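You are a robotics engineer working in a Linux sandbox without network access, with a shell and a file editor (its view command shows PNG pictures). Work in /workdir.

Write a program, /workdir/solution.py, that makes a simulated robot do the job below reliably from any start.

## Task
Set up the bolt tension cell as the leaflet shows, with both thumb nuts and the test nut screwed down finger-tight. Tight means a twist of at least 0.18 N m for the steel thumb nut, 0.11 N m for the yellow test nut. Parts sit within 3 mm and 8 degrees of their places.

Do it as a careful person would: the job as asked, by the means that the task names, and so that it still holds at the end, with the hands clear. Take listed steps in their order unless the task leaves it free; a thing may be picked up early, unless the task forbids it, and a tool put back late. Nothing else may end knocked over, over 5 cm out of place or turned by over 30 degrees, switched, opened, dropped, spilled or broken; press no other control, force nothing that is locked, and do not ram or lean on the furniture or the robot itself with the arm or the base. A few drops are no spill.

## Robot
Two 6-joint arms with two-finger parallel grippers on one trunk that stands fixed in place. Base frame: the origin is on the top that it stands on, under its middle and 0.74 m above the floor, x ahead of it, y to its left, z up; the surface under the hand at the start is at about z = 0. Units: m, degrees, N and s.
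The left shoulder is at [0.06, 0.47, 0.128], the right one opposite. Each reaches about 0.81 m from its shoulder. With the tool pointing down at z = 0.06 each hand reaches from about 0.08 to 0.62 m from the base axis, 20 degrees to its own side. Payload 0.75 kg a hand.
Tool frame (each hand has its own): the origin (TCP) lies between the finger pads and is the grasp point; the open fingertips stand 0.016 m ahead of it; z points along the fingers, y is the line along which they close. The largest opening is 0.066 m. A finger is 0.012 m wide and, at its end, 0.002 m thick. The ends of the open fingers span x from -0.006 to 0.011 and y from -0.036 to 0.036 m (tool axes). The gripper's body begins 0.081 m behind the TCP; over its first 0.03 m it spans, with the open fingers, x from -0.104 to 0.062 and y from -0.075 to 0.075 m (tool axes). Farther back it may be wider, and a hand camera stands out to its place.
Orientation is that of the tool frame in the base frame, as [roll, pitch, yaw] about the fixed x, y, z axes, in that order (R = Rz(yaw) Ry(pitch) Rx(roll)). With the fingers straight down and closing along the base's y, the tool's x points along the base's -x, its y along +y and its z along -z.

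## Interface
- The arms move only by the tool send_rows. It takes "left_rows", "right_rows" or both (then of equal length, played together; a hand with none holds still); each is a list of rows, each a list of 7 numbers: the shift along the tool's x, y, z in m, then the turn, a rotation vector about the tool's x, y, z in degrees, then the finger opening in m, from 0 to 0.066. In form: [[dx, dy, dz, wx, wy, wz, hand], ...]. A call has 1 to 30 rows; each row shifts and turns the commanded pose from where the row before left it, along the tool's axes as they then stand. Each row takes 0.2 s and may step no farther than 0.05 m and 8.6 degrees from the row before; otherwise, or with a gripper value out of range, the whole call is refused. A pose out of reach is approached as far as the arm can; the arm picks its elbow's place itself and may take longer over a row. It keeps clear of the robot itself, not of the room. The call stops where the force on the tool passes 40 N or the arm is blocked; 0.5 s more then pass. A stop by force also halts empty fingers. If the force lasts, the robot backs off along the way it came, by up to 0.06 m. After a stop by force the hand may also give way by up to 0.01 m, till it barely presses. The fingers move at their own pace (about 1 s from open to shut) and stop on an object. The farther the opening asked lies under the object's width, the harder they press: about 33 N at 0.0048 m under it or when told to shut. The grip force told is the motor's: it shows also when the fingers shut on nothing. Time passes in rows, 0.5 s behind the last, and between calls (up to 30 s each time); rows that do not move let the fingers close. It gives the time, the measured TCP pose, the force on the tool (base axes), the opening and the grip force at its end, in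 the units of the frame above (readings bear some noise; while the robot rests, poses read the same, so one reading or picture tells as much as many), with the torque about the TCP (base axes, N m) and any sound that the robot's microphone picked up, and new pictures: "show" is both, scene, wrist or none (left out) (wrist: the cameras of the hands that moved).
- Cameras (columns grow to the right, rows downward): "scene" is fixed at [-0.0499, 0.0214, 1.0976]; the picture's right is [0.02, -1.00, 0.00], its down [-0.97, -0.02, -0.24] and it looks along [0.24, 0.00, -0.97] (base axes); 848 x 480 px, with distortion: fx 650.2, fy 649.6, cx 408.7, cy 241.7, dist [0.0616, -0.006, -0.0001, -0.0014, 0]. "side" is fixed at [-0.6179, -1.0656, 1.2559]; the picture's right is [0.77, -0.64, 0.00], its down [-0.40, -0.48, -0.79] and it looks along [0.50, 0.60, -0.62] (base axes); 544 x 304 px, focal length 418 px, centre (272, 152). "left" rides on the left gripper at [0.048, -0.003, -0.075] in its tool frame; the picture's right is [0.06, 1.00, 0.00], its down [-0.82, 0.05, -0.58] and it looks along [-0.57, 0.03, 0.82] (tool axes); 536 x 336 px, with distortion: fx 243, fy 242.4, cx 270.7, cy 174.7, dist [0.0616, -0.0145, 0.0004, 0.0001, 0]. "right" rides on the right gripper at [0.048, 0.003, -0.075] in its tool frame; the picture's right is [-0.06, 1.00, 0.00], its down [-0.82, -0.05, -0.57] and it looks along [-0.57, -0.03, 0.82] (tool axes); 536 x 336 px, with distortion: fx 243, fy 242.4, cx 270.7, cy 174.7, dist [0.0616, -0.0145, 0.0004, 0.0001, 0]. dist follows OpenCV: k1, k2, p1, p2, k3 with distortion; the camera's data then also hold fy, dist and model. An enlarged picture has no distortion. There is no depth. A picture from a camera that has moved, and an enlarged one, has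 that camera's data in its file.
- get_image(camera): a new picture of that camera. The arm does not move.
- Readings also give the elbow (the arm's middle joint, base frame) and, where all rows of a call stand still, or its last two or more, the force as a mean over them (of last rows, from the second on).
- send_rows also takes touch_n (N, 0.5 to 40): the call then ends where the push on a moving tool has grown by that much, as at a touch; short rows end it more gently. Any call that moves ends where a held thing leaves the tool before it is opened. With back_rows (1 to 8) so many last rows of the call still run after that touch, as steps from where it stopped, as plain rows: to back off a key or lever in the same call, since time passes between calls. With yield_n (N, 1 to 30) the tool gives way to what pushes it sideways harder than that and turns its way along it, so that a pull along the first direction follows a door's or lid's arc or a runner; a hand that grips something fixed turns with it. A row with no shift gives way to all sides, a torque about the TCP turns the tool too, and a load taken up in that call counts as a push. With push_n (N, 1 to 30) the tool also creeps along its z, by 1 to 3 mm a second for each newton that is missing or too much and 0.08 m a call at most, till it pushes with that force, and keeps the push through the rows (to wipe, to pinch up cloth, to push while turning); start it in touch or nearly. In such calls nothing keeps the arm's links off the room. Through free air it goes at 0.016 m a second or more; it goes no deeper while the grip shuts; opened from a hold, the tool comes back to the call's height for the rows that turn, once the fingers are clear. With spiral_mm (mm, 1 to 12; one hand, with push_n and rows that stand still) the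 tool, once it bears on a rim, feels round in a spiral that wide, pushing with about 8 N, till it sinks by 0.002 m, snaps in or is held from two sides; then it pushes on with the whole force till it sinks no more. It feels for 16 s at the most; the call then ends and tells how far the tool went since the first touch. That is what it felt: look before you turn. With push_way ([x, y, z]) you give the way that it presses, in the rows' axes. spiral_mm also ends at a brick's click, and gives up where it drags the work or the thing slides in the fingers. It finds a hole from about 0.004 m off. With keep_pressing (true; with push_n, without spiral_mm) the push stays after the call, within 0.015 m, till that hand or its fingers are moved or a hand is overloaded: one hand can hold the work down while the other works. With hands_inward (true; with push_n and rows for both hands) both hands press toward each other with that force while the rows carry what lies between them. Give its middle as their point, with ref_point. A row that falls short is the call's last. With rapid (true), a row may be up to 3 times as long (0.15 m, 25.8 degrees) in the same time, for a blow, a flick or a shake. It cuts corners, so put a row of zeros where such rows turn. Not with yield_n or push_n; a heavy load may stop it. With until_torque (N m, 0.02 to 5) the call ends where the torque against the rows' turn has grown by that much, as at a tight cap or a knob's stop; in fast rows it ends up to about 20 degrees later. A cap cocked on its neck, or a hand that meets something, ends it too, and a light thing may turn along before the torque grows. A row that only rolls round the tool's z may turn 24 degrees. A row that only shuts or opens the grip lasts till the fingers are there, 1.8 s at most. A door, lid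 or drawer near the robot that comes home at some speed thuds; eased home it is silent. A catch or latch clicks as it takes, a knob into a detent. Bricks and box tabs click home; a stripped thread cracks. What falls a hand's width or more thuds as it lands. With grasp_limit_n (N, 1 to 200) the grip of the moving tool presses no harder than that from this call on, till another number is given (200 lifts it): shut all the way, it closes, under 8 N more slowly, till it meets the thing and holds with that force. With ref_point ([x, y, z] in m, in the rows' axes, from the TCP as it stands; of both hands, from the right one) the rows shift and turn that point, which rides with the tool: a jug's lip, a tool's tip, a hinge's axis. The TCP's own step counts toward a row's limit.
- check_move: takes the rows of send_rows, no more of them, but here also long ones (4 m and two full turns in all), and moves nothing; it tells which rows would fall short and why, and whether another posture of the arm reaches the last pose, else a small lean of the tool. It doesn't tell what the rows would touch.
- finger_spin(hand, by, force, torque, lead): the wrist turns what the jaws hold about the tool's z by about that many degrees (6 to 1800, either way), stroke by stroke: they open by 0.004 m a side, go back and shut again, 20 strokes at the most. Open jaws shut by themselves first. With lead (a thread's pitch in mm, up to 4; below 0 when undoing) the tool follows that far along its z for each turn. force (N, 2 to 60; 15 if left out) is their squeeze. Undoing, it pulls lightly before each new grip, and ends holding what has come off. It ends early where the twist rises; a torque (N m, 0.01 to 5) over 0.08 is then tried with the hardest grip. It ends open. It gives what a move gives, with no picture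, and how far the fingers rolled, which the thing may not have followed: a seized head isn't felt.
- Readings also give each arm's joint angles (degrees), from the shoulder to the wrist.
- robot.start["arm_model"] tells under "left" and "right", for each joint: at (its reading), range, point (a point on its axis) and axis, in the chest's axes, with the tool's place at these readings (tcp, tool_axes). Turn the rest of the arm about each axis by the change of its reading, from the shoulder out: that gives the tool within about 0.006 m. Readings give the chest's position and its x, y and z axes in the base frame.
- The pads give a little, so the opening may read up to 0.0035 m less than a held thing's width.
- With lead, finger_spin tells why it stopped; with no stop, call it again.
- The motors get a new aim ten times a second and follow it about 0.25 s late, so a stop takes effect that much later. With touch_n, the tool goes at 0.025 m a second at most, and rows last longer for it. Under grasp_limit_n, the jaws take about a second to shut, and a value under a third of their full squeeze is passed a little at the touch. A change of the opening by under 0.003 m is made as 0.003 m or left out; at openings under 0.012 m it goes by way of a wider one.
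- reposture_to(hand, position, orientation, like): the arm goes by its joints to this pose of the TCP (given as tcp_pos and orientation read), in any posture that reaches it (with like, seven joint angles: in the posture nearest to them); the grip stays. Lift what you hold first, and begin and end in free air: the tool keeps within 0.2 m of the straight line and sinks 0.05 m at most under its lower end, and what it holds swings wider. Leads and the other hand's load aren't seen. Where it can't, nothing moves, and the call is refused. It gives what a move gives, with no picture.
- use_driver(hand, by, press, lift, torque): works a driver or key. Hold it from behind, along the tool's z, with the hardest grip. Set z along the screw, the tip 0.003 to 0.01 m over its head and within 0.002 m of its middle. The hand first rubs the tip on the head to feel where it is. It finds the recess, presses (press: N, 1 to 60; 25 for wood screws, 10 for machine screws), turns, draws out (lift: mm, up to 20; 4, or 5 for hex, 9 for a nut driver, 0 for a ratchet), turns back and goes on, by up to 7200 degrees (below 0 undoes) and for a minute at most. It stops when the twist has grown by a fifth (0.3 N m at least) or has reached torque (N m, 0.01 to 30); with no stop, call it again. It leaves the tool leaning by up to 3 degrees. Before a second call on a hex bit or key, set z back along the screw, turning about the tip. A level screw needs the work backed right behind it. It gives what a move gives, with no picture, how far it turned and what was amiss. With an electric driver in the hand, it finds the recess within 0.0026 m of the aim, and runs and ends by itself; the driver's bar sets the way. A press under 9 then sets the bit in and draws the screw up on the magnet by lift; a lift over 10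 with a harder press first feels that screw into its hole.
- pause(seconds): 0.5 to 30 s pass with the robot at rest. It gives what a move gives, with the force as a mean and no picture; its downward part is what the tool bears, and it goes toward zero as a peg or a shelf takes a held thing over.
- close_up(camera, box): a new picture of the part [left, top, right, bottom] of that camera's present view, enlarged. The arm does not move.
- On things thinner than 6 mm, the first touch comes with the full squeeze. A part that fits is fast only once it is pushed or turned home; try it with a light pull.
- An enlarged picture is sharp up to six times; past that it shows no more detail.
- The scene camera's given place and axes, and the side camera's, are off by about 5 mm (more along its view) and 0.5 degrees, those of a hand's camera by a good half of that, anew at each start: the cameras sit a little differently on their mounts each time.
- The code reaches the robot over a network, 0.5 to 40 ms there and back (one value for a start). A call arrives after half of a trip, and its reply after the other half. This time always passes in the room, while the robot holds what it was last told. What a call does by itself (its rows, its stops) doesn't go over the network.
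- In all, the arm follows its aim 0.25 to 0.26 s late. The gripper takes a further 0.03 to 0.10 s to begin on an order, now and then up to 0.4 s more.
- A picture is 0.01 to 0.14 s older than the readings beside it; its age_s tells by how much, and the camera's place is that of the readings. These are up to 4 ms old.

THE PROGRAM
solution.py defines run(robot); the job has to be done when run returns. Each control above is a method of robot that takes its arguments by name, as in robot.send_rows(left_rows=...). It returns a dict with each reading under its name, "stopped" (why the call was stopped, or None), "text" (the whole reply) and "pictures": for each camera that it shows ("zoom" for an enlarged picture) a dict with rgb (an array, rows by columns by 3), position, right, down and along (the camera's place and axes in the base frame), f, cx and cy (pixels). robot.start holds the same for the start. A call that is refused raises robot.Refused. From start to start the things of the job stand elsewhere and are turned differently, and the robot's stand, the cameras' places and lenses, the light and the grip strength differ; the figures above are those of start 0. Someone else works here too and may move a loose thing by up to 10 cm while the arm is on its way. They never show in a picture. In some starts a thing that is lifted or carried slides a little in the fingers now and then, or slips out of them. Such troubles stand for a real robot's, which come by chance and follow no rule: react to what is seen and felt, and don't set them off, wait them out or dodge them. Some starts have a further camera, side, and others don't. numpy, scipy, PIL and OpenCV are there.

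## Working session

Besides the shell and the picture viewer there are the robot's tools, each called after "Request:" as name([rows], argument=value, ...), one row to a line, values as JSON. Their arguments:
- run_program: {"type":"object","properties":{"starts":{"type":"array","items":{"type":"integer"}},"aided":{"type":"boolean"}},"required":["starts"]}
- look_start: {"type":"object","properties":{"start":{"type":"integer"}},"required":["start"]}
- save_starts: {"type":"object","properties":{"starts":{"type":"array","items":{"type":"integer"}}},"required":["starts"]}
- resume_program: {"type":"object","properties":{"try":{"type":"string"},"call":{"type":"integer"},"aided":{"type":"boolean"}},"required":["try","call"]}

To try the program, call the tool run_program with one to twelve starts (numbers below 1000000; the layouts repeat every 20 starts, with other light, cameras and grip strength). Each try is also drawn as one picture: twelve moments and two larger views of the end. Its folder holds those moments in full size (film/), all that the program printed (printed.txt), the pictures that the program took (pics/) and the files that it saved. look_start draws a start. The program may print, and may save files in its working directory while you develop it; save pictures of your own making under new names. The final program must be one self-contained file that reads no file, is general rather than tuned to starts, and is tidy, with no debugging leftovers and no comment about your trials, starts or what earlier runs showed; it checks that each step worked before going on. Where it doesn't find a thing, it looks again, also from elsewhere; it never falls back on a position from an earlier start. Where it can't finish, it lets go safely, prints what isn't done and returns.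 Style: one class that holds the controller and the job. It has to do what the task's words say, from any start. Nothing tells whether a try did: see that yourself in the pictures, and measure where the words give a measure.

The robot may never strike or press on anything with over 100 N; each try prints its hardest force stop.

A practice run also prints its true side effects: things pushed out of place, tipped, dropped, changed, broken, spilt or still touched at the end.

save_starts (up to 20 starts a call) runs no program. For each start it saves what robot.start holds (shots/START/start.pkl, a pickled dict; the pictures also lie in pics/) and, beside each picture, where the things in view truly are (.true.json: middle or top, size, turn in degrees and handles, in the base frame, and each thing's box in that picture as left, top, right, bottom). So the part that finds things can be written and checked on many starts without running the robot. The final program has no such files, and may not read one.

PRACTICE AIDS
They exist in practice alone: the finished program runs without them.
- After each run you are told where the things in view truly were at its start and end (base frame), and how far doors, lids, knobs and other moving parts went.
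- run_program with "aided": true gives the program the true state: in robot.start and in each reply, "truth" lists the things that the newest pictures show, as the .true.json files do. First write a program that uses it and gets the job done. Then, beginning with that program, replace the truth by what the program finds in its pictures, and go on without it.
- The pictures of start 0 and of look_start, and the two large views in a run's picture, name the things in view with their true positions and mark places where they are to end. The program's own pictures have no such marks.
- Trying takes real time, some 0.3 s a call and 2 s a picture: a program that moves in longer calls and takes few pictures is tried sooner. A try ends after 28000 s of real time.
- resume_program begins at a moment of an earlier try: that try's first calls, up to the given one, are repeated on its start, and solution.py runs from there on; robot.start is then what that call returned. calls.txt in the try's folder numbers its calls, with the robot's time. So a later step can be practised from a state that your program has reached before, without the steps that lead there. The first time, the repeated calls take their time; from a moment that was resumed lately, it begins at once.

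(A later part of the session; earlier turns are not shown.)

```bash
cd /workdir && cat src/head.txt src/core.py src/shapes.py
```

```text
"""Builds the bolt tension cell as its leaflet shows and screws its three nuts down finger-tight.

Things are found by fitting models of their edges to pictures. The same fits, in the hand cameras,
teach where each soft arm really is. Every step is looked at afterwards; when one has gone wrong,
the hands are freed, the table is surveyed anew and the step is taken again. Lengths are in mm.
"""
from itertools import islice, product
from types import SimpleNamespace as Record

import cv2
import numpy as np
from scipy.spatial.transform import Rotation

DEG = np.pi / 180
X, Y, Z = np.eye(3)


# ------------------------------------------------------------------ poses

def turn(vector):
    return cv2.Rodrigues(np.asarray(vector, float))[0]


def turn_vector(R):
    return Rotation.from_matrix(R).as_rotvec()


def turn_onto(a, b):
    """The least turn that takes one unit vector to another."""
    axis = np.cross(a, b)
    return turn(axis * np.arctan2(np.linalg.norm(axis), a @ b) / (np.linalg.norm(axis) + 1e-12))


def frame(R=None, p=(0, 0, 0)):
    T = np.eye(4)
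    T[:3, :3] = np.eye(3) if R is None else R
    T[:3, 3] = p
    return T


def shift(x=0.0, y=0.0, z=0.0):
    return frame(p=(x, y, z))


def spin(axis, degrees):
    return frame(turn(axis * degrees * DEG))


def inverse(T):
    return frame(T[:3, :3].T, -T[:3, :3].T @ T[:3, 3])


def apply(T, points):
    return np.asarray(points, float) @ T[:3, :3].T + T[:3, 3]


def nudge(twist, pivot):
    """The motion that shifts by twist[:3] and turns by twist[3:] about the pivot."""
    R = turn(twist[3:])
    return frame(R, pivot + twist[:3] - R @ pivot)


def difference(A, B):
    """The twist, about B's origin, that takes B to A."""
    return np.r_[A[:3, 3] - B[:3, 3], turn_vector(A[:3, :3] @ B[:3, :3].T)]


def unit(v):
    return v / np.linalg.norm(v, axis=-1, keepdims=True)


def spread(x=0.0, y=0.0, z=0.0, rx=0.0, ry=0.0, rz=0.0, axes=None):
    """Columns of the twists by which a pose may be off (mm and degrees)."""
    sizes = np.array([x, y, z, rx * DEG, ry * DEG, rz * DEG])
    L = np.diag(sizes)[:, sizes > 0]
    return L if axes is None else np.kron(np.eye(2), axes[:3, :3]) @ L


# ------------------------------------------------------------------ shapes

def join(*pieces):
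    return {k: [e for p in pieces for e in p.get(k, [])] for k in ('lines', 'circles', 'walls', 'solids')}


def shape(*pieces):
    """Edges to be seen in pictures, and solids that hide them and stand in the hand's way."""
    return Record(**join(*pieces))


def circles(*rings, at=(0, 0)):
    return {'circles': [(np.array([*at, z]), r) for r, z in rings]}


def wall(r, z0, z1, at=(0, 0)):
    return {'walls': [(np.array(at, float), r, z0, z1)]}


def rectangle(a, b):
    return np.array([[a, b], [-a, b], [-a, -b], [a, -b]]) / 2


def hexagon(across):
    angles = (np.arange(6) * 60 + 30) * DEG
    return across / np.sqrt(3) * np.c_[np.cos(angles), np.sin(angles)]


def loop(polygon, *heights):
    return {'lines': [(np.r_[a, z], np.r_[b, z]) for z in heights
                      for a, b in zip(polygon, np.roll(polygon, -1, 0))]}


def posts(polygon, z0, z1):
    return {'lines': [(np.r_[a, z0], np.r_[a, z1]) for a in polygon]}


def solid(z0, z1, outer, *holes):
    """A slab between two heights; outlines are convex polygons or (radius, x, y)."""
    return {'solids': [(z0, z1, outer, holes)]}


def crossing(outline, origin, rays, t0, t1, grow):
    """Clips the ray intervals to an outline that is grown by a margin."""
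    o, d = origin[:, :2], rays[:, :2]
    if isinstance(outline, tuple):
        o = o - outline[1:]
        a = (d * d).sum(1) + 1e-12
        middle = -(o * d).sum(1) / a
        half = np.sqrt(np.maximum(middle ** 2 - ((o * o).sum(1) - (outline[0] + grow) ** 2) / a, 0))
        return np.maximum(t0, middle - half), np.minimum(t1, middle + half)
    normals = unit((np.roll(outline, -1, 0) - outline) @ [[0, -1], [1, 0]])
    rate = d @ normals.T + 1e-12
    t = ((outline * normals).sum(1) + grow - o @ normals.T) / rate
    return (np.maximum(t0, np.where(rate < 0, t, -np.inf).max(1)),
            np.minimum(t1, np.where(rate > 0, t, np.inf).min(1)))


def hidden(body, points, eye, margin=0.12):
    """Which points a body hides from the eye."""
    back = inverse(body.T)
    origin = apply(back, points)
    rays = apply(back, eye) - origin
    length = np.linalg.norm(rays, axis=1)
    rays /= length[:, None]
    inside = np.zeros(len(points))
    for z0, z1, outer, holes in body.shape.solids:
        ends = (np.array([[z0 + margin], [z1 - margin]]) - origin[:, 2]) / (rays[:, 2] + 1e-12)
        t0, t1 = crossing(outer, origin, rays, np.maximum(ends.min(0), 0), np.minimum(ends.max(0), length), -margin)
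        inside += np.maximum(t1 - t0, 0)
        for hole in holes:
            h0, h1 = crossing(hole, origin, rays, t0, t1, margin)
            inside -= np.maximum(h1 - h0, 0)
    return inside > 0.02


def outline_points(body, view, spacing):
    """Points and tangents, in the body's frame, along its edges about `spacing` pixels apart."""
    eye = apply(inverse(body.T), view.T[:3, 3])
    lines = list(body.shape.lines)
    for at, r, z0, z1 in body.shape.walls:
        way = eye[:2] - at
        far = np.linalg.norm(way)
        if far > 1.2 * r:
            for side in (-1, 1):
                angle = np.arctan2(way[1], way[0]) + side * np.arccos(r / far)
                foot = at + r * np.array([np.cos(angle), np.sin(angle)])
                lines.append((np.r_[foot, z0], np.r_[foot, z1]))
    points, tangents = [], []
    for a, b in lines:
        way = unit(b - a)
        nearest = a + way * np.clip((eye - a) @ way, 0, np.linalg.norm(b - a)) - eye
        seen = np.linalg.norm(np.cross(b - a, unit(nearest))) * view.f / np.linalg.norm(nearest)
        n = int(np.clip(seen / spacing, 1, 300))
        points.append(a + (np.arange(n)[:, None] + 0.5) / n * (b - a))
        tangents.append(np.tile(way, (n, 1)))
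    for centre, r in body.shape.circles:
        n = int(np.clip(6 * r * view.f / np.linalg.norm(centre - eye) / spacing, 10, 160))
        angles = np.arange(n) * 2 * np.pi / n
        points.append(centre + r * np.c_[np.cos(angles), np.sin(angles), np.zeros(n)])
        tangents.append(np.c_[-np.sin(angles), np.cos(angles), np.zeros(n)])
    groups = np.repeat(np.arange(len(points)), [len(p) for p in points])
    return np.vstack(points), np.vstack(tangents), groups


# ------------------------------------------------------------------ pictures

def make_view(picture):
    """A picture without distortion, with its camera's given pose in mm."""
    axes = np.array([picture['right'], picture['down'], picture['along']], float).T
    u, _, vt = np.linalg.svd(axes)
    rgb = np.ascontiguousarray(picture['rgb'])
    centre = np.array([picture['cx'], picture['cy']], float) - 0.5
    if picture.get('dist') is not None:
        K = np.array([[picture['f'], 0, centre[0]], [0, picture.get('fy', picture['f']), centre[1]], [0, 0, 1]])
        square = K.copy()
        square[1, 1] = picture['f']
        rgb = cv2.undistort(rgb, K, np.asarray(picture['dist'], float), None, square)
    return view_of(rgb, float(picture['f']), centre, frame(u @ vt, 1000 * np.asarray(picture['position'], float)))


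def view_of(rgb, f, centre, T):
    return Record(rgb=rgb, f=f, centre=centre, size=np.array(rgb.shape[1::-1]), T=T, shadow=None, only=None, cache={})


def project(view, points):
    local = apply(inverse(view.T), points)
    return local[..., :2] / np.maximum(local[..., 2:], 1e-3) * view.f + view.centre


def back_project(view, pixels, height):
    """Where the rays through these pixels meet a level plane."""
    pixels = np.asarray(pixels, float)
    rays = np.concatenate([(pixels - view.centre) / view.f, np.ones_like(pixels[..., :1])], -1) @ view.T[:3, :3].T
    return view.T[:3, 3] + rays * (height - view.T[2, 3]) / rays[..., 2:]


def smoothed(view, sigma):
    if sigma not in view.cache:
        tone = 16 * np.sqrt(view.rgb.astype(np.float32) + 6)
        view.cache[sigma] = cv2.GaussianBlur(tone, (0, 0), sigma)
    return view.cache[sigma]


def edge_field(view, sigma):
    """Per pixel, the edge direction as a doubled angle, near length 1 on clear edges."""
    if ('field', sigma) not in view.cache:
        image = smoothed(view, sigma)
        gx, gy = (cv2.Sobel(image, cv2.CV_32F, dx, 1 - dx, ksize=1) / 2 for dx in (1, 0))
        xx, yy, xy = (gx * gx).sum(2), (gy * gy).sum(2), (gx * gy).sum(2)
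        floor = max((5.0 / sigma) ** 2, 6 * np.median((xx + yy)[::4, ::4]))
        view.cache['field', sigma] = np.dstack([xx - yy, 2 * xy]) / (xx + yy + floor)[..., None]
    return view.cache['field', sigma]


def lookup(image, pixels):
    pixels = np.asarray(pixels, np.float32)
    return cv2.remap(image, pixels[..., 0], pixels[..., 1], cv2.INTER_LINEAR, borderMode=cv2.BORDER_REPLICATE)


def visible_edges(view, body, others=(), spacing=3.0, border=3):
    """The points of a body's edges that the view shows, with their pixels and image normals."""
    local, tangents, groups = outline_points(body, view, spacing)
    points = apply(body.T, local)
    pixels = project(view, points)
    along = project(view, points + 0.05 * tangents @ body.T[:3, :3].T) - pixels
    depth = (points - view.T[:3, 3]) @ view.T[:3, 2]
    keep = (depth > 20) & (pixels > border).all(1) & (pixels < view.size - 1 - border).all(1)
    keep &= np.linalg.norm(along, axis=1) * depth > 0.005 * view.f
    keep &= view.only is None or view.only is body
    if view.shadow is not None:
        column, row = pixels[keep].astype(int).T
        beside = np.abs(apply(inverse(view.T @ view.hand), points[keep])[:, 1]) > view.between
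        keep[keep] = ~(beside & (view.shadow[row, column] > 0))
    for other in [body] + [o for o in others if o is not body]:
        if keep.any():
            keep[keep] = ~hidden(other, points[keep], view.T[:3, 3])
    return Record(body=body, view=view, local=local[keep], pixels=pixels[keep], groups=groups[keep],
                  normals=unit(along[keep] @ [[0, 1], [-1, 0]]))


def doubled(normals):
    return np.c_[normals[:, 0] ** 2 - normals[:, 1] ** 2, 2 * normals[:, 0] * normals[:, 1]]


def support(edges, sigma=1.0):
    """Per edge point, how clearly the picture has an edge of that direction there (up to 1)."""
    if not len(edges.pixels):
        return np.zeros(0)
    return (lookup(edge_field(edges.view, sigma), edges.pixels[None])[0] * doubled(edges.normals)).sum(1)


def best_shifts(view, pixels, normals, reach, sigma, count=1):
    """The image shifts, within reach, at which edge points find the most support: (score, shift)."""
    field = edge_field(view, sigma)
    reach = int(reach)
    low = np.floor(pixels.min(0)).astype(int) - 1
    size = np.ceil(pixels.max(0)).astype(int) + 2 - low
    template = np.zeros((size[1], size[0], 2), np.float32)
    column, row = (np.rint(pixels).astype(int) - low).T
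    np.add.at(template, (row, column), doubled(normals) / len(pixels))
    corner = np.float32([[1, 0, reach - low[0]], [0, 1, reach - low[1]]])
    patch = cv2.warpAffine(field, corner, tuple(int(s) for s in size + 2 * reach), flags=cv2.INTER_NEAREST)
    scores = cv2.matchTemplate(patch, template, cv2.TM_CCORR)
    found = []
    for _ in range(count):
        _, score, _, at = cv2.minMaxLoc(scores)
        found.append((score, np.array(at, float) - reach))
        cv2.circle(scores, at, int(3 * sigma + 1), -1, -1)
    return found


def edge_candidates(edges, reach, sigma):
    """Along each normal, the offsets and strengths of the picture's edges."""
    step = max(0.5, sigma / 2)
    offsets = np.arange(-np.ceil(reach / step) - 2, np.ceil(reach / step) + 3) * step
    pixels = edges.pixels[:, None] + offsets[:, None] * edges.normals[:, None]
    side = edges.normals[:, None] @ [[0, 1], [-1, 0]] * sigma
    image = smoothed(edges.view, sigma)
    before, middle, after = (lookup(image, pixels + k * side) for k in (-1, 0, 1))
    profile = (before + middle + after) / 3
    across = np.linalg.norm(profile[:, 2:] - profile[:, :-2], axis=2) / (2 * step)
    lengthwise = np.linalg.norm(after - before, axis=2)[:, 2:-2] / (2 * sigma)
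    a, b, c = across[:, :-2], across[:, 1:-1], across[:, 2:]
    places = offsets[2:-2] + step * np.clip(0.5 * (a - c) / np.minimum(a - 2 * b + c, -1e-6), -0.5, 0.5)
    clear = np.maximum(b - 1.5 * lengthwise, 0) * sigma
    strength = np.where((b >= a) & (b > c), clear ** 2 / (clear ** 2 + 16) * (1 + clear / 20), 0)
    best = np.argsort(-strength, axis=1)[:, :5]
    return np.take_along_axis(places, best, 1), np.take_along_axis(strength, best, 1)


def fit(views, bodies, camera=None, windows=(6, 3, 1.5, 0.8), others=(), spacing=3.0):
    """Fits poses to the pictures' edges, from wide search windows (pixels) to narrow ones.

    Bodies with a `free` spread move, and so does the views' one camera if `camera` has one;
    each is drawn towards its `prior` pose. Returns the covariance of each one's twist.
    """
    movers = [b for b in [camera] + list(bodies) if b is not None and b.free is not None]
    starts = np.cumsum([0] + [m.free.shape[1] for m in movers])
    spans = {id(m): slice(a, b) for m, a, b in zip(movers, starts, starts[1:])}
    mounts = [inverse(camera.T) @ v.T for v in views] if camera else None
    information = np.eye(starts[-1])
    for window in windows:
        sigma = 0.8 if window < 2 else 1.2 if window < 5 else 2.0
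        found = [visible_edges(v, b, [*bodies, *others], spacing) for v in views for b in bodies]
        found = [e for e in found if len(e.pixels)]
        for e in found:
            e.places, e.strength = edge_candidates(e, 2.5 * window, sigma)
            e.share = 1 / np.sqrt(1 + np.bincount(e.groups)[e.groups] / 12)
        for width in window * np.array([1.0, 0.8, 0.65, 0.5]):
            information = np.eye(starts[-1])
            pull = np.concatenate([np.linalg.pinv(m.free) @ difference(m.prior, m.T) for m in movers])
            for e in found:
                points = apply(e.body.T, e.local)
                local = apply(inverse(e.view.T), points)
                flat = local[:, :2] / local[:, 2:]
                moved = ((flat * e.view.f + e.view.centre - e.pixels) * e.normals).sum(1)
                misses = e.places - moved[:, None]
                belief = e.strength * np.exp(-0.5 * (misses / width) ** 2)
                total = belief.sum(1)
                miss = (belief * misses).sum(1) / (total + 1e-9)
                weight = e.share * total / (total + 0.2) / (width + 0.3) ** 2
                slope = np.c_[e.normals, -(e.normals * flat).sum(1)] * e.view.f / local[:, 2:] @ e.view.T[:3, :3].T
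                J = np.zeros((len(points), starts[-1]))
                for mover, sign in ((e.body, 1), (camera, -1)):
                    if id(mover) in spans:
                        J[:, spans[id(mover)]] = sign * np.c_[slope, np.cross(points - mover.T[:3, 3], slope)] @ mover.free
                information += J.T @ (J * weight[:, None])
                pull += J.T @ (weight * miss)
            step = np.linalg.solve(information, pull)
            for m in movers:
                m.T = nudge(m.free @ step[spans[id(m)]], m.T[:3, 3]) @ m.T
            if camera:
                for view, mount in zip(views, mounts):
                    view.T = camera.T @ mount
    covariance = np.linalg.inv(information)
    for m in movers:
        m.covariance = m.free @ covariance[spans[id(m)], spans[id(m)]] @ m.free.T


def body_of(form, T, free=None, prior=None):
    return Record(shape=form, T=T.copy(), free=free, prior=T.copy() if prior is None else prior.copy())


def agreement(views, bodies, others=()):
    """The mean support of the bodies' edges and the number of points it rests on."""
    values = np.concatenate([support(visible_edges(v, b, [*bodies, *others])) for v in views for b in bodies])
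    return (float(values.mean()) if len(values) > 15 else 0.0), len(values)


def best_fit(views, form, guesses, free, others=()):
    """The body fitted from whichever guess the first view bears out best, with its `match`."""
    trials = [body_of(form, T, free) for T in guesses]
    for trial in trials:
        fit(views[:1], [trial], None, (4, 2.5), others)
        match, count = agreement(views[:1], [trial], others)
        trial.score = (match - 0.25) * count ** 0.5
    best = max(trials, key=lambda t: t.score)
    fit(views, [best], None, (3, 1.8, 1.1, 0.8), others)
    best.match = agreement(views, [best], others)[0]
    return best
from core import *

# ------------------------------------------------------------------ the things of the job
# A part has its origin in its middle and its z along its bore or shank. The board and the base
# have theirs on the table, with x along the line of the studs.

BOARD_TOP, POCKET_FLOOR, BASE_TOP, STUD_TOP, BOLT_TOP, STUD = 12.0, 24.0, 34.0, 88.8, 107.6, 55.0


def tube(outer, bore, z0, z1, bevel, bore_bevel):
    rims = ((outer - bevel, 0), (outer, bevel), (bore + bore_bevel, 0), (bore, bore_bevel))
    waist = max(bevel, bore_bevel)
    return join(circles(*[rim for r, down in rims for rim in ((r, z0 + down), (r, z1 - down))]),
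                wall(outer, z0 + bevel, z1 - bevel), solid(z0, z1, (outer - bevel, 0, 0), (bore + bore_bevel, 0, 0)),
                solid(z0 + waist, z1 - waist, (outer, 0, 0), (bore, 0, 0)))


def prism(outline, z0, z1, bevel, *holes):
    """A bevelled slab; `outline(inset)` gives its polygon."""
    return join(loop(outline(bevel), z0, z1), loop(outline(0), z0 + bevel, z1 - bevel),
                posts(outline(0), z0 + bevel, z1 - bevel), solid(z0, z1, outline(bevel), *holes),
                solid(z0 + bevel, z1 - bevel, outline(0), *holes))


def box(a, b):
    return lambda inset: rectangle(a - 2 * inset, b - 2 * inset)


def nut(across):
    return lambda inset: hexagon(across - 2 * inset)


def pin(r, z0, z1, tip_r, tip_length, at=(0, 0)):
    return join(circles((tip_r, z1), (r, z1 - tip_length), at=at), wall(r, z0, z1 - tip_length, at),
                solid(z0, z1 - tip_length, (r, *at)), solid(z0, z1, (tip_r, *at)))


def block(a, b, x, y, top):
    return solid(BOARD_TOP, top, rectangle(a, b) + (x, y))


BOARD = shape(loop(rectangle(800, 260), BOARD_TOP), solid(0, BOARD_TOP, rectangle(800, 260)),
              loop(rectangle(170, 20) + (0, -117), BOARD_TOP),
              loop(rectangle(36, 36) + (-150, 50), 20), circles((11.5, 20), at=(-150, 50)), block(36, 36, -150, 50, 20),
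              block(8, 50, 165, 55, 20), block(8, 50, 235, 55, 20),
              *[block(27, 27, x, y, 20) for x in (-74.5, 74.5) for y in (-39.5, 39.5)],
              *[pin(4, BOARD_TOP, 26, 3.2, 0.8, (x, -40)) for x in (-230, 230)],
              solid(BOARD_TOP, 21, (9, 150, -40)), solid(BOARD_TOP, 27, (5.5, 150, -40)))
BASE = shape(loop(rectangle(159.1, 89.1), BASE_TOP), loop(rectangle(160, 90), BASE_TOP - 0.7),
             loop(rectangle(39.6, 31.6), BASE_TOP), loop(rectangle(36.8, 28.8), BASE_TOP - 1.5, POCKET_FLOOR),
             solid(BOARD_TOP, BASE_TOP - 1.5, rectangle(160, 90), rectangle(36.8, 28.8)),
             solid(BOARD_TOP, BASE_TOP - 0.7, rectangle(160, 90), rectangle(38.4, 30.4)),
             solid(BOARD_TOP, BASE_TOP, rectangle(159.1, 89.1), rectangle(39.6, 31.6)),
             *[pin(3.97, BASE_TOP, STUD_TOP, 2.63, 2.2, (x, 0)) for x in (-STUD, STUD)])
FITTINGS = shape({'solids': BOARD.solids[1:]})
TABLE = shape(solid(-30, 0, rectangle(3000, 3000)))
LEAFLET = shape(loop(rectangle(420, 305) + (0, 152.5), 0), solid(-30, -0.1, rectangle(420, 305) + (0, 152.5)))
LEAFLET_ON_BOARD = shift(y=139, z=1) @ spin(X, 59)


def part_kind(name, form, mass, grips, depth, step=15, flips=True, warm=False, sides=((0, 90),)):
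    """`grips` are (turn, width) across it, `depth` is how far the fingertips go below its top, `step`
    the turn after which it looks the same, `flips` whether either end may be up, `warm` whether it is
    yellow or orange, and `sides` the (turn, tip) after which it lies on its side."""
    hull = np.array([(*p, z) for z0, z1, outer, holes in form.solids for z in (z0, z1)
                     for outline in (outer, *holes) for p in points_along(outline)])
    faces = [(np.eye(4), range(0, step, 15 if step == 15 else 6))]
    faces += [(spin(Y, tip) @ spin(Z, turned), range(0, 180 if flips else 360, 10)) for turned, tip in sides]
    faces += [(spin(Y, 180), faces[0][1])] * (not flips and name != 'bolt')
    return Record(name=name, shape=form, hull=hull, height=float(np.ptp(hull[:, 2])), radius=np.linalg.norm(hull, axis=1).max(),
                  lever=np.abs(hull[:, :2]).max() if step > 15 else 3, mass=mass, grips=grips, depth=depth, step=step,
                  flips=flips, warm=warm, faces=faces)


def points_along(outline):
    if isinstance(outline, tuple):
        angles = np.arange(16) * np.pi / 8
        return outline[0] * np.c_[np.cos(angles), np.sin(angles)] + outline[1:]
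    return np.vstack([np.linspace(a, b, 1 + int(np.linalg.norm(b - a) / 5), endpoint=False)
                      for a, b in zip(outline, np.roll(outline, -1, 0))])


def all_round(width, step=15, first=0):
    return [(yaw, width) for yaw in range(first, 360, step)]


HOLDER = part_kind('holder', shape(prism(box(36, 28), -12, 12, 0.55, hexagon(21)), loop(hexagon(21), 12),
                                   loop(hexagon(18.8), 10.7), solid(-12, 4, rectangle(30, 26))),
                   0.17, all_round(28, 180) + all_round(36, 180, 90), 8.5, 180, False, sides=((0, 90), (90, 90)))
BOLT = part_kind('bolt', shape(prism(nut(18), -33.8, -26.2, 0.7), pin(5.85, -26.2, 33.8, 4.3, 2.4), circles((5.85, -26.2))),
                 0.07, all_round(12), 36, 60, False, True, ((0, 93),))
RING = part_kind('ring', shape(tube(22, 6.6, -11, 11, 0.7, 0.95),
                               circles((13, 11.1), (19.95, 11.1), (22.05, 7.8), (22.05, -7.8))),
                 0.23, all_round(43.4), 14, warm=True)
SLEEVE = part_kind('sleeve', shape(tube(8.98, 4.55, -18.5, 18.5, 0.6, 0.85)), 0.05, all_round(18), 16)
PLATE = part_kind('plate', shape(prism(box(140, 40), -5, 5, 0.45, (12.3, 0, 0), (5.3, STUD, 0), (5.3, -STUD, 0)),
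                                 circles((12.3, 5), (11.5, 4)),
                                 *[circles((5.3, 5), (4.45, 4), at=(x, 0)) for x in (-STUD, STUD)]),
                  0.4, all_round(40, 180), 8, 180, sides=())
THUMB_NUT = part_kind('thumb nut', shape(tube(13.05, 4.22, -3.5, 7.55, 0.6, 0.38), tube(7.5, 4.22, -7.55, -3.5, 0.4, 0.38)),
                      0.04, all_round(26), 10, flips=False)
BUSH = part_kind('bush', shape(tube(11.12, 6.6, -12, 12, 0.6, 1.0)), 0.05, all_round(22), 8, warm=True)
WASHER = part_kind('washer', shape(tube(13.95, 6.6, -2, 2, 0.4, 0.45)), 0.01, all_round(27.4), 6.5, sides=())
TEST_NUT = part_kind('test nut', shape(prism(nut(18), -5.4, 5.4, 0.55, (6.95, 0, 0)), solid(-4.5, 4.5, hexagon(17), (5.33, 0, 0)),
                                       circles((6.95, 5.4), (6.95, -5.4), (5.33, 4.5), (5.33, -4.5))),
                     0.02, all_round(18, 60, 30) + all_round(20.8, 60), 8, 60, warm=True)


def step_for(kind, entry, seat, x=0.0, guide=None, lead=0.0, tight=0.0):
    """`entry` and `seat` are the heights of the part's underside where it first meets the cell and where it
    ends, `x` its place along the studs' line, `guide` the kind of part that it goes in or on, if not the
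    base. A nut has its thread's `lead` in mm and is `tight` at that many N m."""
    return Record(kind=kind, entry=entry + kind.height / 2, seat=seat + kind.height / 2, x=x, guide=guide,
                  lead=lead, tight=tight, done=False)


def leaflet_steps():
    return [step_for(HOLDER, BASE_TOP, POCKET_FLOOR),
            step_for(BOLT, 48.0, 40.0, guide=HOLDER),
            step_for(RING, BOLT_TOP, 48.0, guide=BOLT),
            *[step_for(SLEEVE, STUD_TOP, BASE_TOP, x) for x in (-STUD, STUD)],
            step_for(PLATE, STUD_TOP, 71.0),
            *[step_for(THUMB_NUT, STUD_TOP, 81.0, x, lead=1.25, tight=0.18) for x in (-STUD, STUD)],
            step_for(BUSH, BOLT_TOP, 70.0, guide=BOLT),
            step_for(WASHER, BOLT_TOP, 94.0, guide=BOLT),
            step_for(TEST_NUT, BOLT_TOP, 98.0, guide=BOLT, lead=1.75, tight=0.11)]
```

```bash
cd /workdir && cat src/robot_model.py src/finder.py
```

```text
from core import *

# ------------------------------------------------------------------ the arms

SHOULDERS = {'left': np.array([60.0, 470, 128]), 'right': np.array([60.0, -470, 128])}
JOINT_AXES = (Z, Y, Y, Z, Y, Z)
LINKS = np.array([[0, 0, 0], [59.5, 0, 300], [0, 0, 300], [0, 0, 0], [0, 0, 0], [0, 0, 200]])
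JOINT_LOW = np.array([-170, -100, 24, -170, 12, -170]) * DEG
JOINT_HIGH = np.array([170, 66, 168, 170, 122, 170]) * DEG
DOWN = frame(np.diag([-1.0, 1, -1]))
WIDEST = 66.0

JOINT_SCATTER = 0.1 * DEG
JOINT_CHOICES = np.array(list(np.ndindex(*[2] * 6))[1:])

# Sizes of the terms of error_terms; the last six change from posture to posture.
ERROR_SIZES = np.r_[[2.0] * 6, [0.8] * 5, 0.6, 0.6, 2, 2, 10, 10, 5, [0.6] * 3, [0.25] * 3]
# How much they seem to change when the board has been pushed.
BOARD_PUSHED = np.r_[1.0, [0] * 14, 7, 7, [0] * 7]

# Corners of a finger's outline as the hand camera sees it; y counts outward from the pad.
FINGER = np.array([[12.3, 11.42, -6.47], [8.45, 0.06, 15.33], [-1.69, -0.13, 14.75], [-23.67, 6.1, -45.31]])
FINGER_SHADOW = np.array([[14.8, 400, -20.7], [14.8, 18.8, -20.7], *FINGER[1:3], [-33, 8.6, -70], [-33, 400, -70]])

# Points over the gripper's rail, the bracket on its back, its camera and the wrist.
HAND_BODY = np.array([*product(np.linspace(-36, 36, 6), np.linspace(-75, 75, 11), (-81, -111)),
                      *product(np.linspace(-110, -50, 5), np.linspace(-29, 29, 5), (-83, -110, -138)),
                      *product((38, 52, 66), (-28, -14, 0, 14, 28), (-64, -88, -111)),
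                      *product((-48, 0, 48), (-48, 0, 48), (-150, -195, -240))])

# The camera's mast, which leans back, and the arms' pedestals.
STAND = shape(solid(0, 115, (50, 0, 0)), solid(115, 200, (36, -16, 0)), solid(200, 500, (50, -65, 0)),
              *[solid(0, top, (r, x, y)) for x, y, _ in SHOULDERS.values() for r, top in ((105, 15), (66, 150))])


def chain(side, q):
    """The tool's pose at these joint angles, and a point on each joint's axis and its direction."""
    R, p = np.eye(3), SHOULDERS[side]
    points, axes = [], []
    for angle, axis, link in zip(q, JOINT_AXES, LINKS):
        points.append(p)
        axes.append(R @ axis)
        R = R @ turn(axis * angle)
        p = p + R @ link
    return frame(R, p), points, axes


def joints_for(side, poses):
    """The joint angles for one pose or many; the elbow is straight for those out of reach."""
    poses = np.asarray(poses)
    wrist = poses[..., :3, 3] - poses[..., :3, 2] * LINKS[5, 2] - SHOULDERS[side]
    upper, fore, crank = np.linalg.norm(LINKS[1]), LINKS[2, 2], np.arctan2(LINKS[1, 0], LINKS[1, 2])
    bend = np.arccos(np.clip(((wrist ** 2).sum(-1) - upper ** 2 - fore ** 2) / (2 * upper * fore), -1, 1))
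    swing = np.arctan2(wrist[..., 1], wrist[..., 0])
    lean = (np.arctan2(np.hypot(wrist[..., 0], wrist[..., 1]), wrist[..., 2])
            - np.arctan2(fore * np.sin(bend), upper + fore * np.cos(bend)))
    forearm = Rotation.from_euler('ZY', np.stack([swing, lean + bend], -1).reshape(-1, 2)).as_matrix()
    M = (forearm.transpose(0, 2, 1) @ poses[..., :3, :3].reshape(-1, 3, 3)).reshape(poses.shape[:-2] + (3, 3))
    return np.stack([swing, lean - crank, bend + crank, np.arctan2(M[..., 1, 2], M[..., 0, 2]),
                     np.arccos(np.clip(M[..., 2, 2], -1, 1)), np.arctan2(M[..., 2, 1], -M[..., 2, 0])], -1)


def joint_room(q):
    """Degrees left to the nearest joint limit."""
    return np.minimum(q - JOINT_LOW, JOINT_HIGH - q).min(-1) / DEG


def joint_lag(side, q, load):
    """How far each joint's command has to lead it while it turns backward and forward, with a load in kg."""
    T, points, axes = chain(side, q)
    elbow, tool = (np.cross(p - points[1], -Z) @ axes[1] / 300 for p in (points[2], T[:3, 3]))
    backward = [-0.16, -0.89 - 1.24 * elbow - (0.51 + 0.95 * load) * tool, -0.78 - 0.4 * load, -0.2, -0.27, -0.22]
    forward = [0.18, 0.3 - 0.29 * elbow - (0.24 + 0.3 * load) * tool, 0.1, 0.2, 0.24, 0.22]
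    return np.array([backward, forward]) * DEG


def error_terms(side, q):
    """Twists of the tool per unit of joint offset, sag, stand tilt, link length, stand shift and the rest."""
    T, points, axes = chain(side, q)
    tcp = T[:3, 3]

    def about(axis, point):
        return np.r_[np.cross(axis, tcp - point), axis] * DEG

    joints = [about(a, p) for a, p in zip(axes, points)]
    loads = ((1, points[2]), (1, points[3]), (2, points[3]), (3, tcp), (4, tcp))
    sags = [joints[j] * (np.cross(Z, load - points[j]) @ axes[j]) / 300 for j, load in loads]
    lengths = [np.r_[unit(points[j + 1] - points[j]), 0, 0, 0] for j in (1, 2)]
    return np.array([*joints, *sags, about(X, points[0]), about(Y, points[0]), *lengths,
                     *np.eye(6)[:3], *np.eye(6)[:3], *(np.eye(6)[3:] * DEG)]).T


def both_fingers(points, opening):
    return [(np.asarray(points) + [0, opening / 2, 0]) * [1, side, 1] for side in (-1, 1)]


def hand_points(opening):
    """Points over the fingers and the rest of the hand, in the tool's frame."""
    finger = []
    for back in (0, 3, 6, 10, 15, 21, 28, 36, 45, 55, 66, 78, 90):
        xs = np.linspace(-2.5 - 0.37 * back, 9 + 0.18 * back, 3 + back // 12)
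        ys = np.linspace(0.1 * max(back - 15, 0), 2 + 0.48 * back, 2 + back // 15)
        finger += [(x, y, 15.6 - back) for x in xs for y in ys]
    return np.vstack(both_fingers(finger, opening) + [HAND_BODY])


def blend(A, B, share):
    return nudge(difference(B, A) * share, A[:3, 3]) @ A


def between(side, A, B, share):
    """A pose on the straight line from A to B, turned as the joints would turn it."""
    q0, q1 = joints_for(side, [A, B])
    return frame(chain(side, q0 + share * (q1 - q0))[0][:3, :3], A[:3, 3] + share * (B - A)[:3, 3])


def within_reach(side, pose):
    """The pose, leant towards or away from the shoulder as little as the arm needs to get there."""
    axis = unit(np.cross(pose[:3, 3] - SHOULDERS[side], Z))
    leant = np.array([nudge(np.r_[0, 0, 0, axis * a * DEG], pose[:3, 3]) @ pose for a in sorted(range(-30, 31, 3), key=abs)])
    return leant[np.argmax(np.minimum(joint_room(joints_for(side, leant)), 3))]


def detours(poses, points, obstacles, way):
    """How far points that ride with each pose of a path, and with its neighbours, have to go this way to be clear."""
    clouds = np.array([apply(pose, points) for pose in poses])
    sizes, close = np.zeros(len(poses)), np.arange(len(poses))
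    while len(close) and sizes.max() < 220:
        moved = clouds[close] + sizes[close, None, None] * way
        close = close[np.min([gap(b, moved).min(1) for b in obstacles], 0) < 12]
        sizes[close] += 8
    return np.max([sizes, np.r_[sizes[1:], 0], np.r_[0, sizes[:-1]]], 0)


def arch(heights):
    """The lowest arch over these heights: the indices of its corners, and its own heights."""
    corners = [0]
    while corners[-1] < len(heights) - 1:
        k = corners[-1]
        slopes = (heights[k + 1:] - heights[k]) / np.arange(1, len(heights) - k)
        corners.append(len(heights) - 1 - int(np.argmax(slopes[::-1])))
    return set(corners), np.interp(range(len(heights)), corners, heights[corners])


def raised(T, height):
    return shift(z=height) @ T


def tilt(T):
    return float(np.arccos(np.clip(T[2, 2], -1, 1)) / DEG)


def outside(outline, points):
    """How far points lie outside an outline, seen along z."""
    if isinstance(outline, tuple):
        return np.hypot(points[..., 0] - outline[1], points[..., 1] - outline[2]) - outline[0]
    normals = unit((np.roll(outline, -1, 0) - outline) @ [[0, -1], [1, 0]])
    return (points[..., :2] @ normals.T - (outline * normals).sum(1)).max(-1)


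def gap(body, points):
    """The distance of each point from a body's solids, holes left aside; below zero inside."""
    local = apply(inverse(body.T), points)
    return np.min([np.maximum(outside(outer, local), np.maximum(z0 - local[..., 2], local[..., 2] - z1))
                   for z0, z1, outer, _ in body.shape.solids], 0)
from core import *
from shapes import *
from robot_model import *

# ------------------------------------------------------------------ finding things in pictures


def crop_box(whole, focus, across):
    """The part of a view that shows about `across` mm, top to bottom, around a point."""
    share = np.clip(across * whole.f / np.linalg.norm(focus - whole.T[:3, 3]) / whole.size[1], 0.18, 1)
    half = whole.size / 2 * share
    middle = np.clip(project(whole, focus), half, whole.size - half)
    return np.r_[middle - half, middle + half].tolist()


def from_above(view):
    """The table as if seen from far above, 2 mm to a pixel, with the point that each pixel shows."""
    eye = frame(np.array([[0, -1.0, 0], [-1, 0, 0], [0, 0, -1]]), (300, 0, 1e5))
    top = view_of(np.zeros((320, 680, 3)), 5e4, np.array([340.0, 160]), eye)
    top.points = back_project(top, np.dstack(np.meshgrid(*map(np.arange, top.size))), BOARD_TOP)
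    pixels = project(view, top.points)
    top.rgb = lookup(view.rgb, pixels)
    top.seen = ((pixels > 0) & (pixels < view.size)).all(2)
    if view.shadow is not None:
        top.seen &= lookup(view.shadow, pixels) == 0
    return top


def reduced(view, scale):
    rgb = cv2.resize(view.rgb, None, fx=scale, fy=scale, interpolation=cv2.INTER_AREA)
    return view_of(rgb, view.f * scale, (view.centre + 0.5) * scale - 0.5, view.T)


def search_board(view):
    """The rough pose of the board with the base on it."""
    top, trials = from_above(view), []
    for yaw in np.arange(-120, -59, 1.0):
        T = shift(300) @ spin(Z, yaw)
        edges = [visible_edges(top, body_of(form, T)) for form in (BOARD, BASE)]
        pixels, normals = np.vstack([e.pixels for e in edges]), np.vstack([e.normals for e in edges])
        score, (u, v) = best_shifts(top, pixels, normals, 120, 2.0)[0]
        trials.append((score, yaw, shift(-2 * v, -2 * u) @ T))
    return max(trials)[2]


def blobs(view, board, leaflet, before=None):
    """Points where something small stands out from its surroundings or from an earlier view, likeliest first."""
    top = from_above(view)
    tone = smoothed(top, 0.7)
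    odd = np.linalg.norm(tone - cv2.medianBlur(np.clip(tone, 0, 255).astype(np.uint8), 41), axis=2)
    odd = np.minimum(odd, 70)
    if before is not None:
        odd += 3 * np.minimum(np.linalg.norm(tone - smoothed(from_above(before), 0.7), axis=2), 50)
    odd = cv2.GaussianBlur(odd * top.seen, (0, 0), 2.5) - 0.5 * cv2.GaussianBlur(odd * top.seen, (0, 0), 12)
    rows, columns = np.nonzero((odd == cv2.dilate(odd, np.ones((13, 13)))) & (odd > 5) & top.seen)
    points = top.points[rows, columns]
    rank = odd[rows, columns] / (1 + np.maximum(gap(board, points) - 40, 0) / (25 if before is None else 150))
    rank[hidden(leaflet, points + 25 * Z, view.T[:3, 3])] *= 0.15
    return points[np.argsort(-rank)]


def covers(body, point, eye, margin=7):
    """Whether the line of sight to a point on the board passes through a body or close by."""
    return gap(body, point + np.outer(np.arange(-12, 110, 4), eye - point) / eye[2]).min() < margin


def resting_height(kind, T, ground):
    """How high a part's middle is when it is lowered in this pose till it touches something."""
    points = apply(T, kind.hull)
    floor = np.zeros(len(points))
    for body in ground:
        local = apply(inverse(body.T), points)
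        for z0, z1, outer, holes in body.shape.solids:
            over = (outside(outer, local) < -1.5) & np.all([outside(h, local) > 1.5 for h in holes], 0)
            floor[over] = np.maximum(floor[over], (points[:, 2] + (z1 - local[:, 2]) * body.T[2, 2])[over])
    return T[2, 3] + (floor - points[:, 2]).max()


def at_rest(kind, T, eye, ground):
    """The pose moved along the line of sight to the lowest place where it is in view and nothing is in its way."""
    def at(height):
        return frame(T[:3, :3], eye + (T[:3, 3] - eye) * (height - eye[2]) / (T[2, 3] - eye[2]))

    def is_covered(pose):
        return np.any([hidden(body, apply(pose, kind.hull[::3]), eye) for body in ground], 0).mean() > 0.75

    height = resting_height(kind, T, [])
    while height < 130 and (resting_height(kind, at(height), ground) > height + 1 or is_covered(at(height))):
        height += 2
    return at(min(height + 1, resting_height(kind, at(height), ground)))


def ways_to_lie(kind, board, point, leaning):
    """Orientations that a part may have here: on any of its faces, tipped over the board's edge,
    or, if `leaning`, propped up on anything."""
    ways = [spin(Z, yaw) @ face for face, yaws in kind.faces for yaw in yaws]
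    local = apply(inverse(board.T), point)
    edges = ((-X * np.sign(local[1]), abs(local[1]) - 130), (Y * np.sign(local[0]), abs(local[0]) - 400))
    axes = [board.T[:3, :3] @ axis for axis, beyond in edges if -10 < beyond < kind.radius + 10]
    ways += [spin(axis, lean) @ spin(Z, yaw) for axis in axes for lean in (15, 30) for yaw in kind.faces[0][1]]
    if leaning:
        ways += [spin(Z, way) @ spin(Y, lean) @ spin(Z, yaw - way) for way in range(0, 360, 30)
                 for lean in (15, 32, 50, 70) for yaw in kind.faces[0][1][::3]]
    return ways


def mute(view, bodies, sigma):
    """Takes the edges of known things out of a view's edge field."""
    mask = np.zeros(view.rgb.shape[:2], np.uint8)
    for body in bodies:
        column, row = np.rint(visible_edges(view, body, bodies, 1.0).pixels).astype(int).T
        mask[row, column] = 1
    edge_field(view, sigma)[cv2.dilate(mask, np.ones((5, 5))) > 0] = 0


def warmth(view, points):
    """How yellow or orange the picture is within the outline of these points: a low and a high value."""
    mask = np.zeros(view.rgb.shape[:2], np.uint8)
    cv2.fillConvexPoly(mask, cv2.convexHull(np.clip(project(view, points), -3e4, 3e4).astype(np.int32)), 1)
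    red, _, blue = view.rgb[mask > 0].astype(float).T
    return np.percentile((red - blue) / (red + blue + 10), [30, 70]) if len(red) else np.zeros(2)


def recognise(view, point, kinds, ground, wood, leaning=False):
    """The part that best explains the edges near a point, or None. `ground` starts with the board,
    and `wood` is the board's warmth."""
    eye = view.T[:3, 3]
    sharpness = view.f / np.linalg.norm(point - eye)
    coarse = reduced(view, min(1.5 / sharpness, 1))
    near = [b for b in ground if gap(b, point + 10 * Z) < 150]
    mute(coarse, near, 1.0)
    mute(view, near, 1.0)
    level = at_rest(WASHER, frame(p=point), eye, near)[2, 3] + 8
    guesses = []
    for kind in kinds:
        found = []
        for way in ways_to_lie(kind, ground[0], point, leaning):
            body = body_of(kind.shape, frame(way[:3, :3], back_project(view, project(view, point), level)))
            edges = visible_edges(coarse, body)
            if len(edges.pixels) > 12:
                score, move = best_shifts(coarse, edges.pixels, edges.normals, 1.5 * (8 + kind.radius), 1.0)[0]
                body.T[:3, 3] = back_project(coarse, project(coarse, body.T[:3, 3]) + move, level)
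                found.append(((score - 0.15) * len(edges.pixels) ** 0.5, kind, body))
        found = sorted(found, key=lambda g: -g[0])[:5 if leaning else 3]
        guesses += [g for g in found if covers(g[2], point, eye, 9)]
    best = None
    for _, kind, body in sorted(guesses, key=lambda g: -g[0])[:10]:
        part = body_of(kind.shape, at_rest(kind, body.T, eye, near), spread(2, 2, 0, 6, 6, 8))
        low, high = warmth(view, apply(part.T, kind.hull)) - wood
        if high < 0.03 if kind.warm else low > -0.08:
            continue
        windows = sharpness * np.array([1.3, 0.8, 0.45, 0.3])
        fit([view], [part], None, windows, near)
        flat = body_of(kind.shape, at_rest(kind, levelled(kind, part.T), eye, near), spread(2, 2, 0, 0, 0, 8))
        fit([view], [flat], None, windows[1:], near)
        for trial, doubt in ((flat, 0.25), (part, 0.32)):
            trial.kind, trial.T = kind, at_rest(kind, trial.T, eye, near)
            trial.match, count = agreement([view], [trial], near)
            trial.score = (trial.match - doubt) * (count / sharpness) ** 0.5
            if best is None or trial.score > best.score:
                best = trial
    return best


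def levelled(kind, T):
    """The pose set flat on the face that is nearest to the ground."""
    up = T[2, :3]
    ups = [face[2, :3] for face, _ in kind.faces]
    options = [turn(Z * a * DEG) @ u for u in ups for a in range(0, 360, kind.step)]
    if kind.step <= 15:
        options = [np.r_[unit(up[:2] + 1e-9) * np.hypot(*u[:2]), u[2]] for u in ups]
    if kind.flips:
        options += [-u for u in options]
    flat = max(options, key=lambda u: u @ up)
    return T @ frame(turn_onto(flat, up))


def standard_pose(kind, T):
    """Of the poses that look the same, one with z up if it can be, and for a round part with y level."""
    if kind.flips and T[2, 2] < 0:
        T = T @ spin(X, 180)
    return T @ spin(Z, np.arctan2(T[2, 1], T[2, 0]) / DEG) if kind.step <= 15 and 8 < tilt(T) < 172 else T
```

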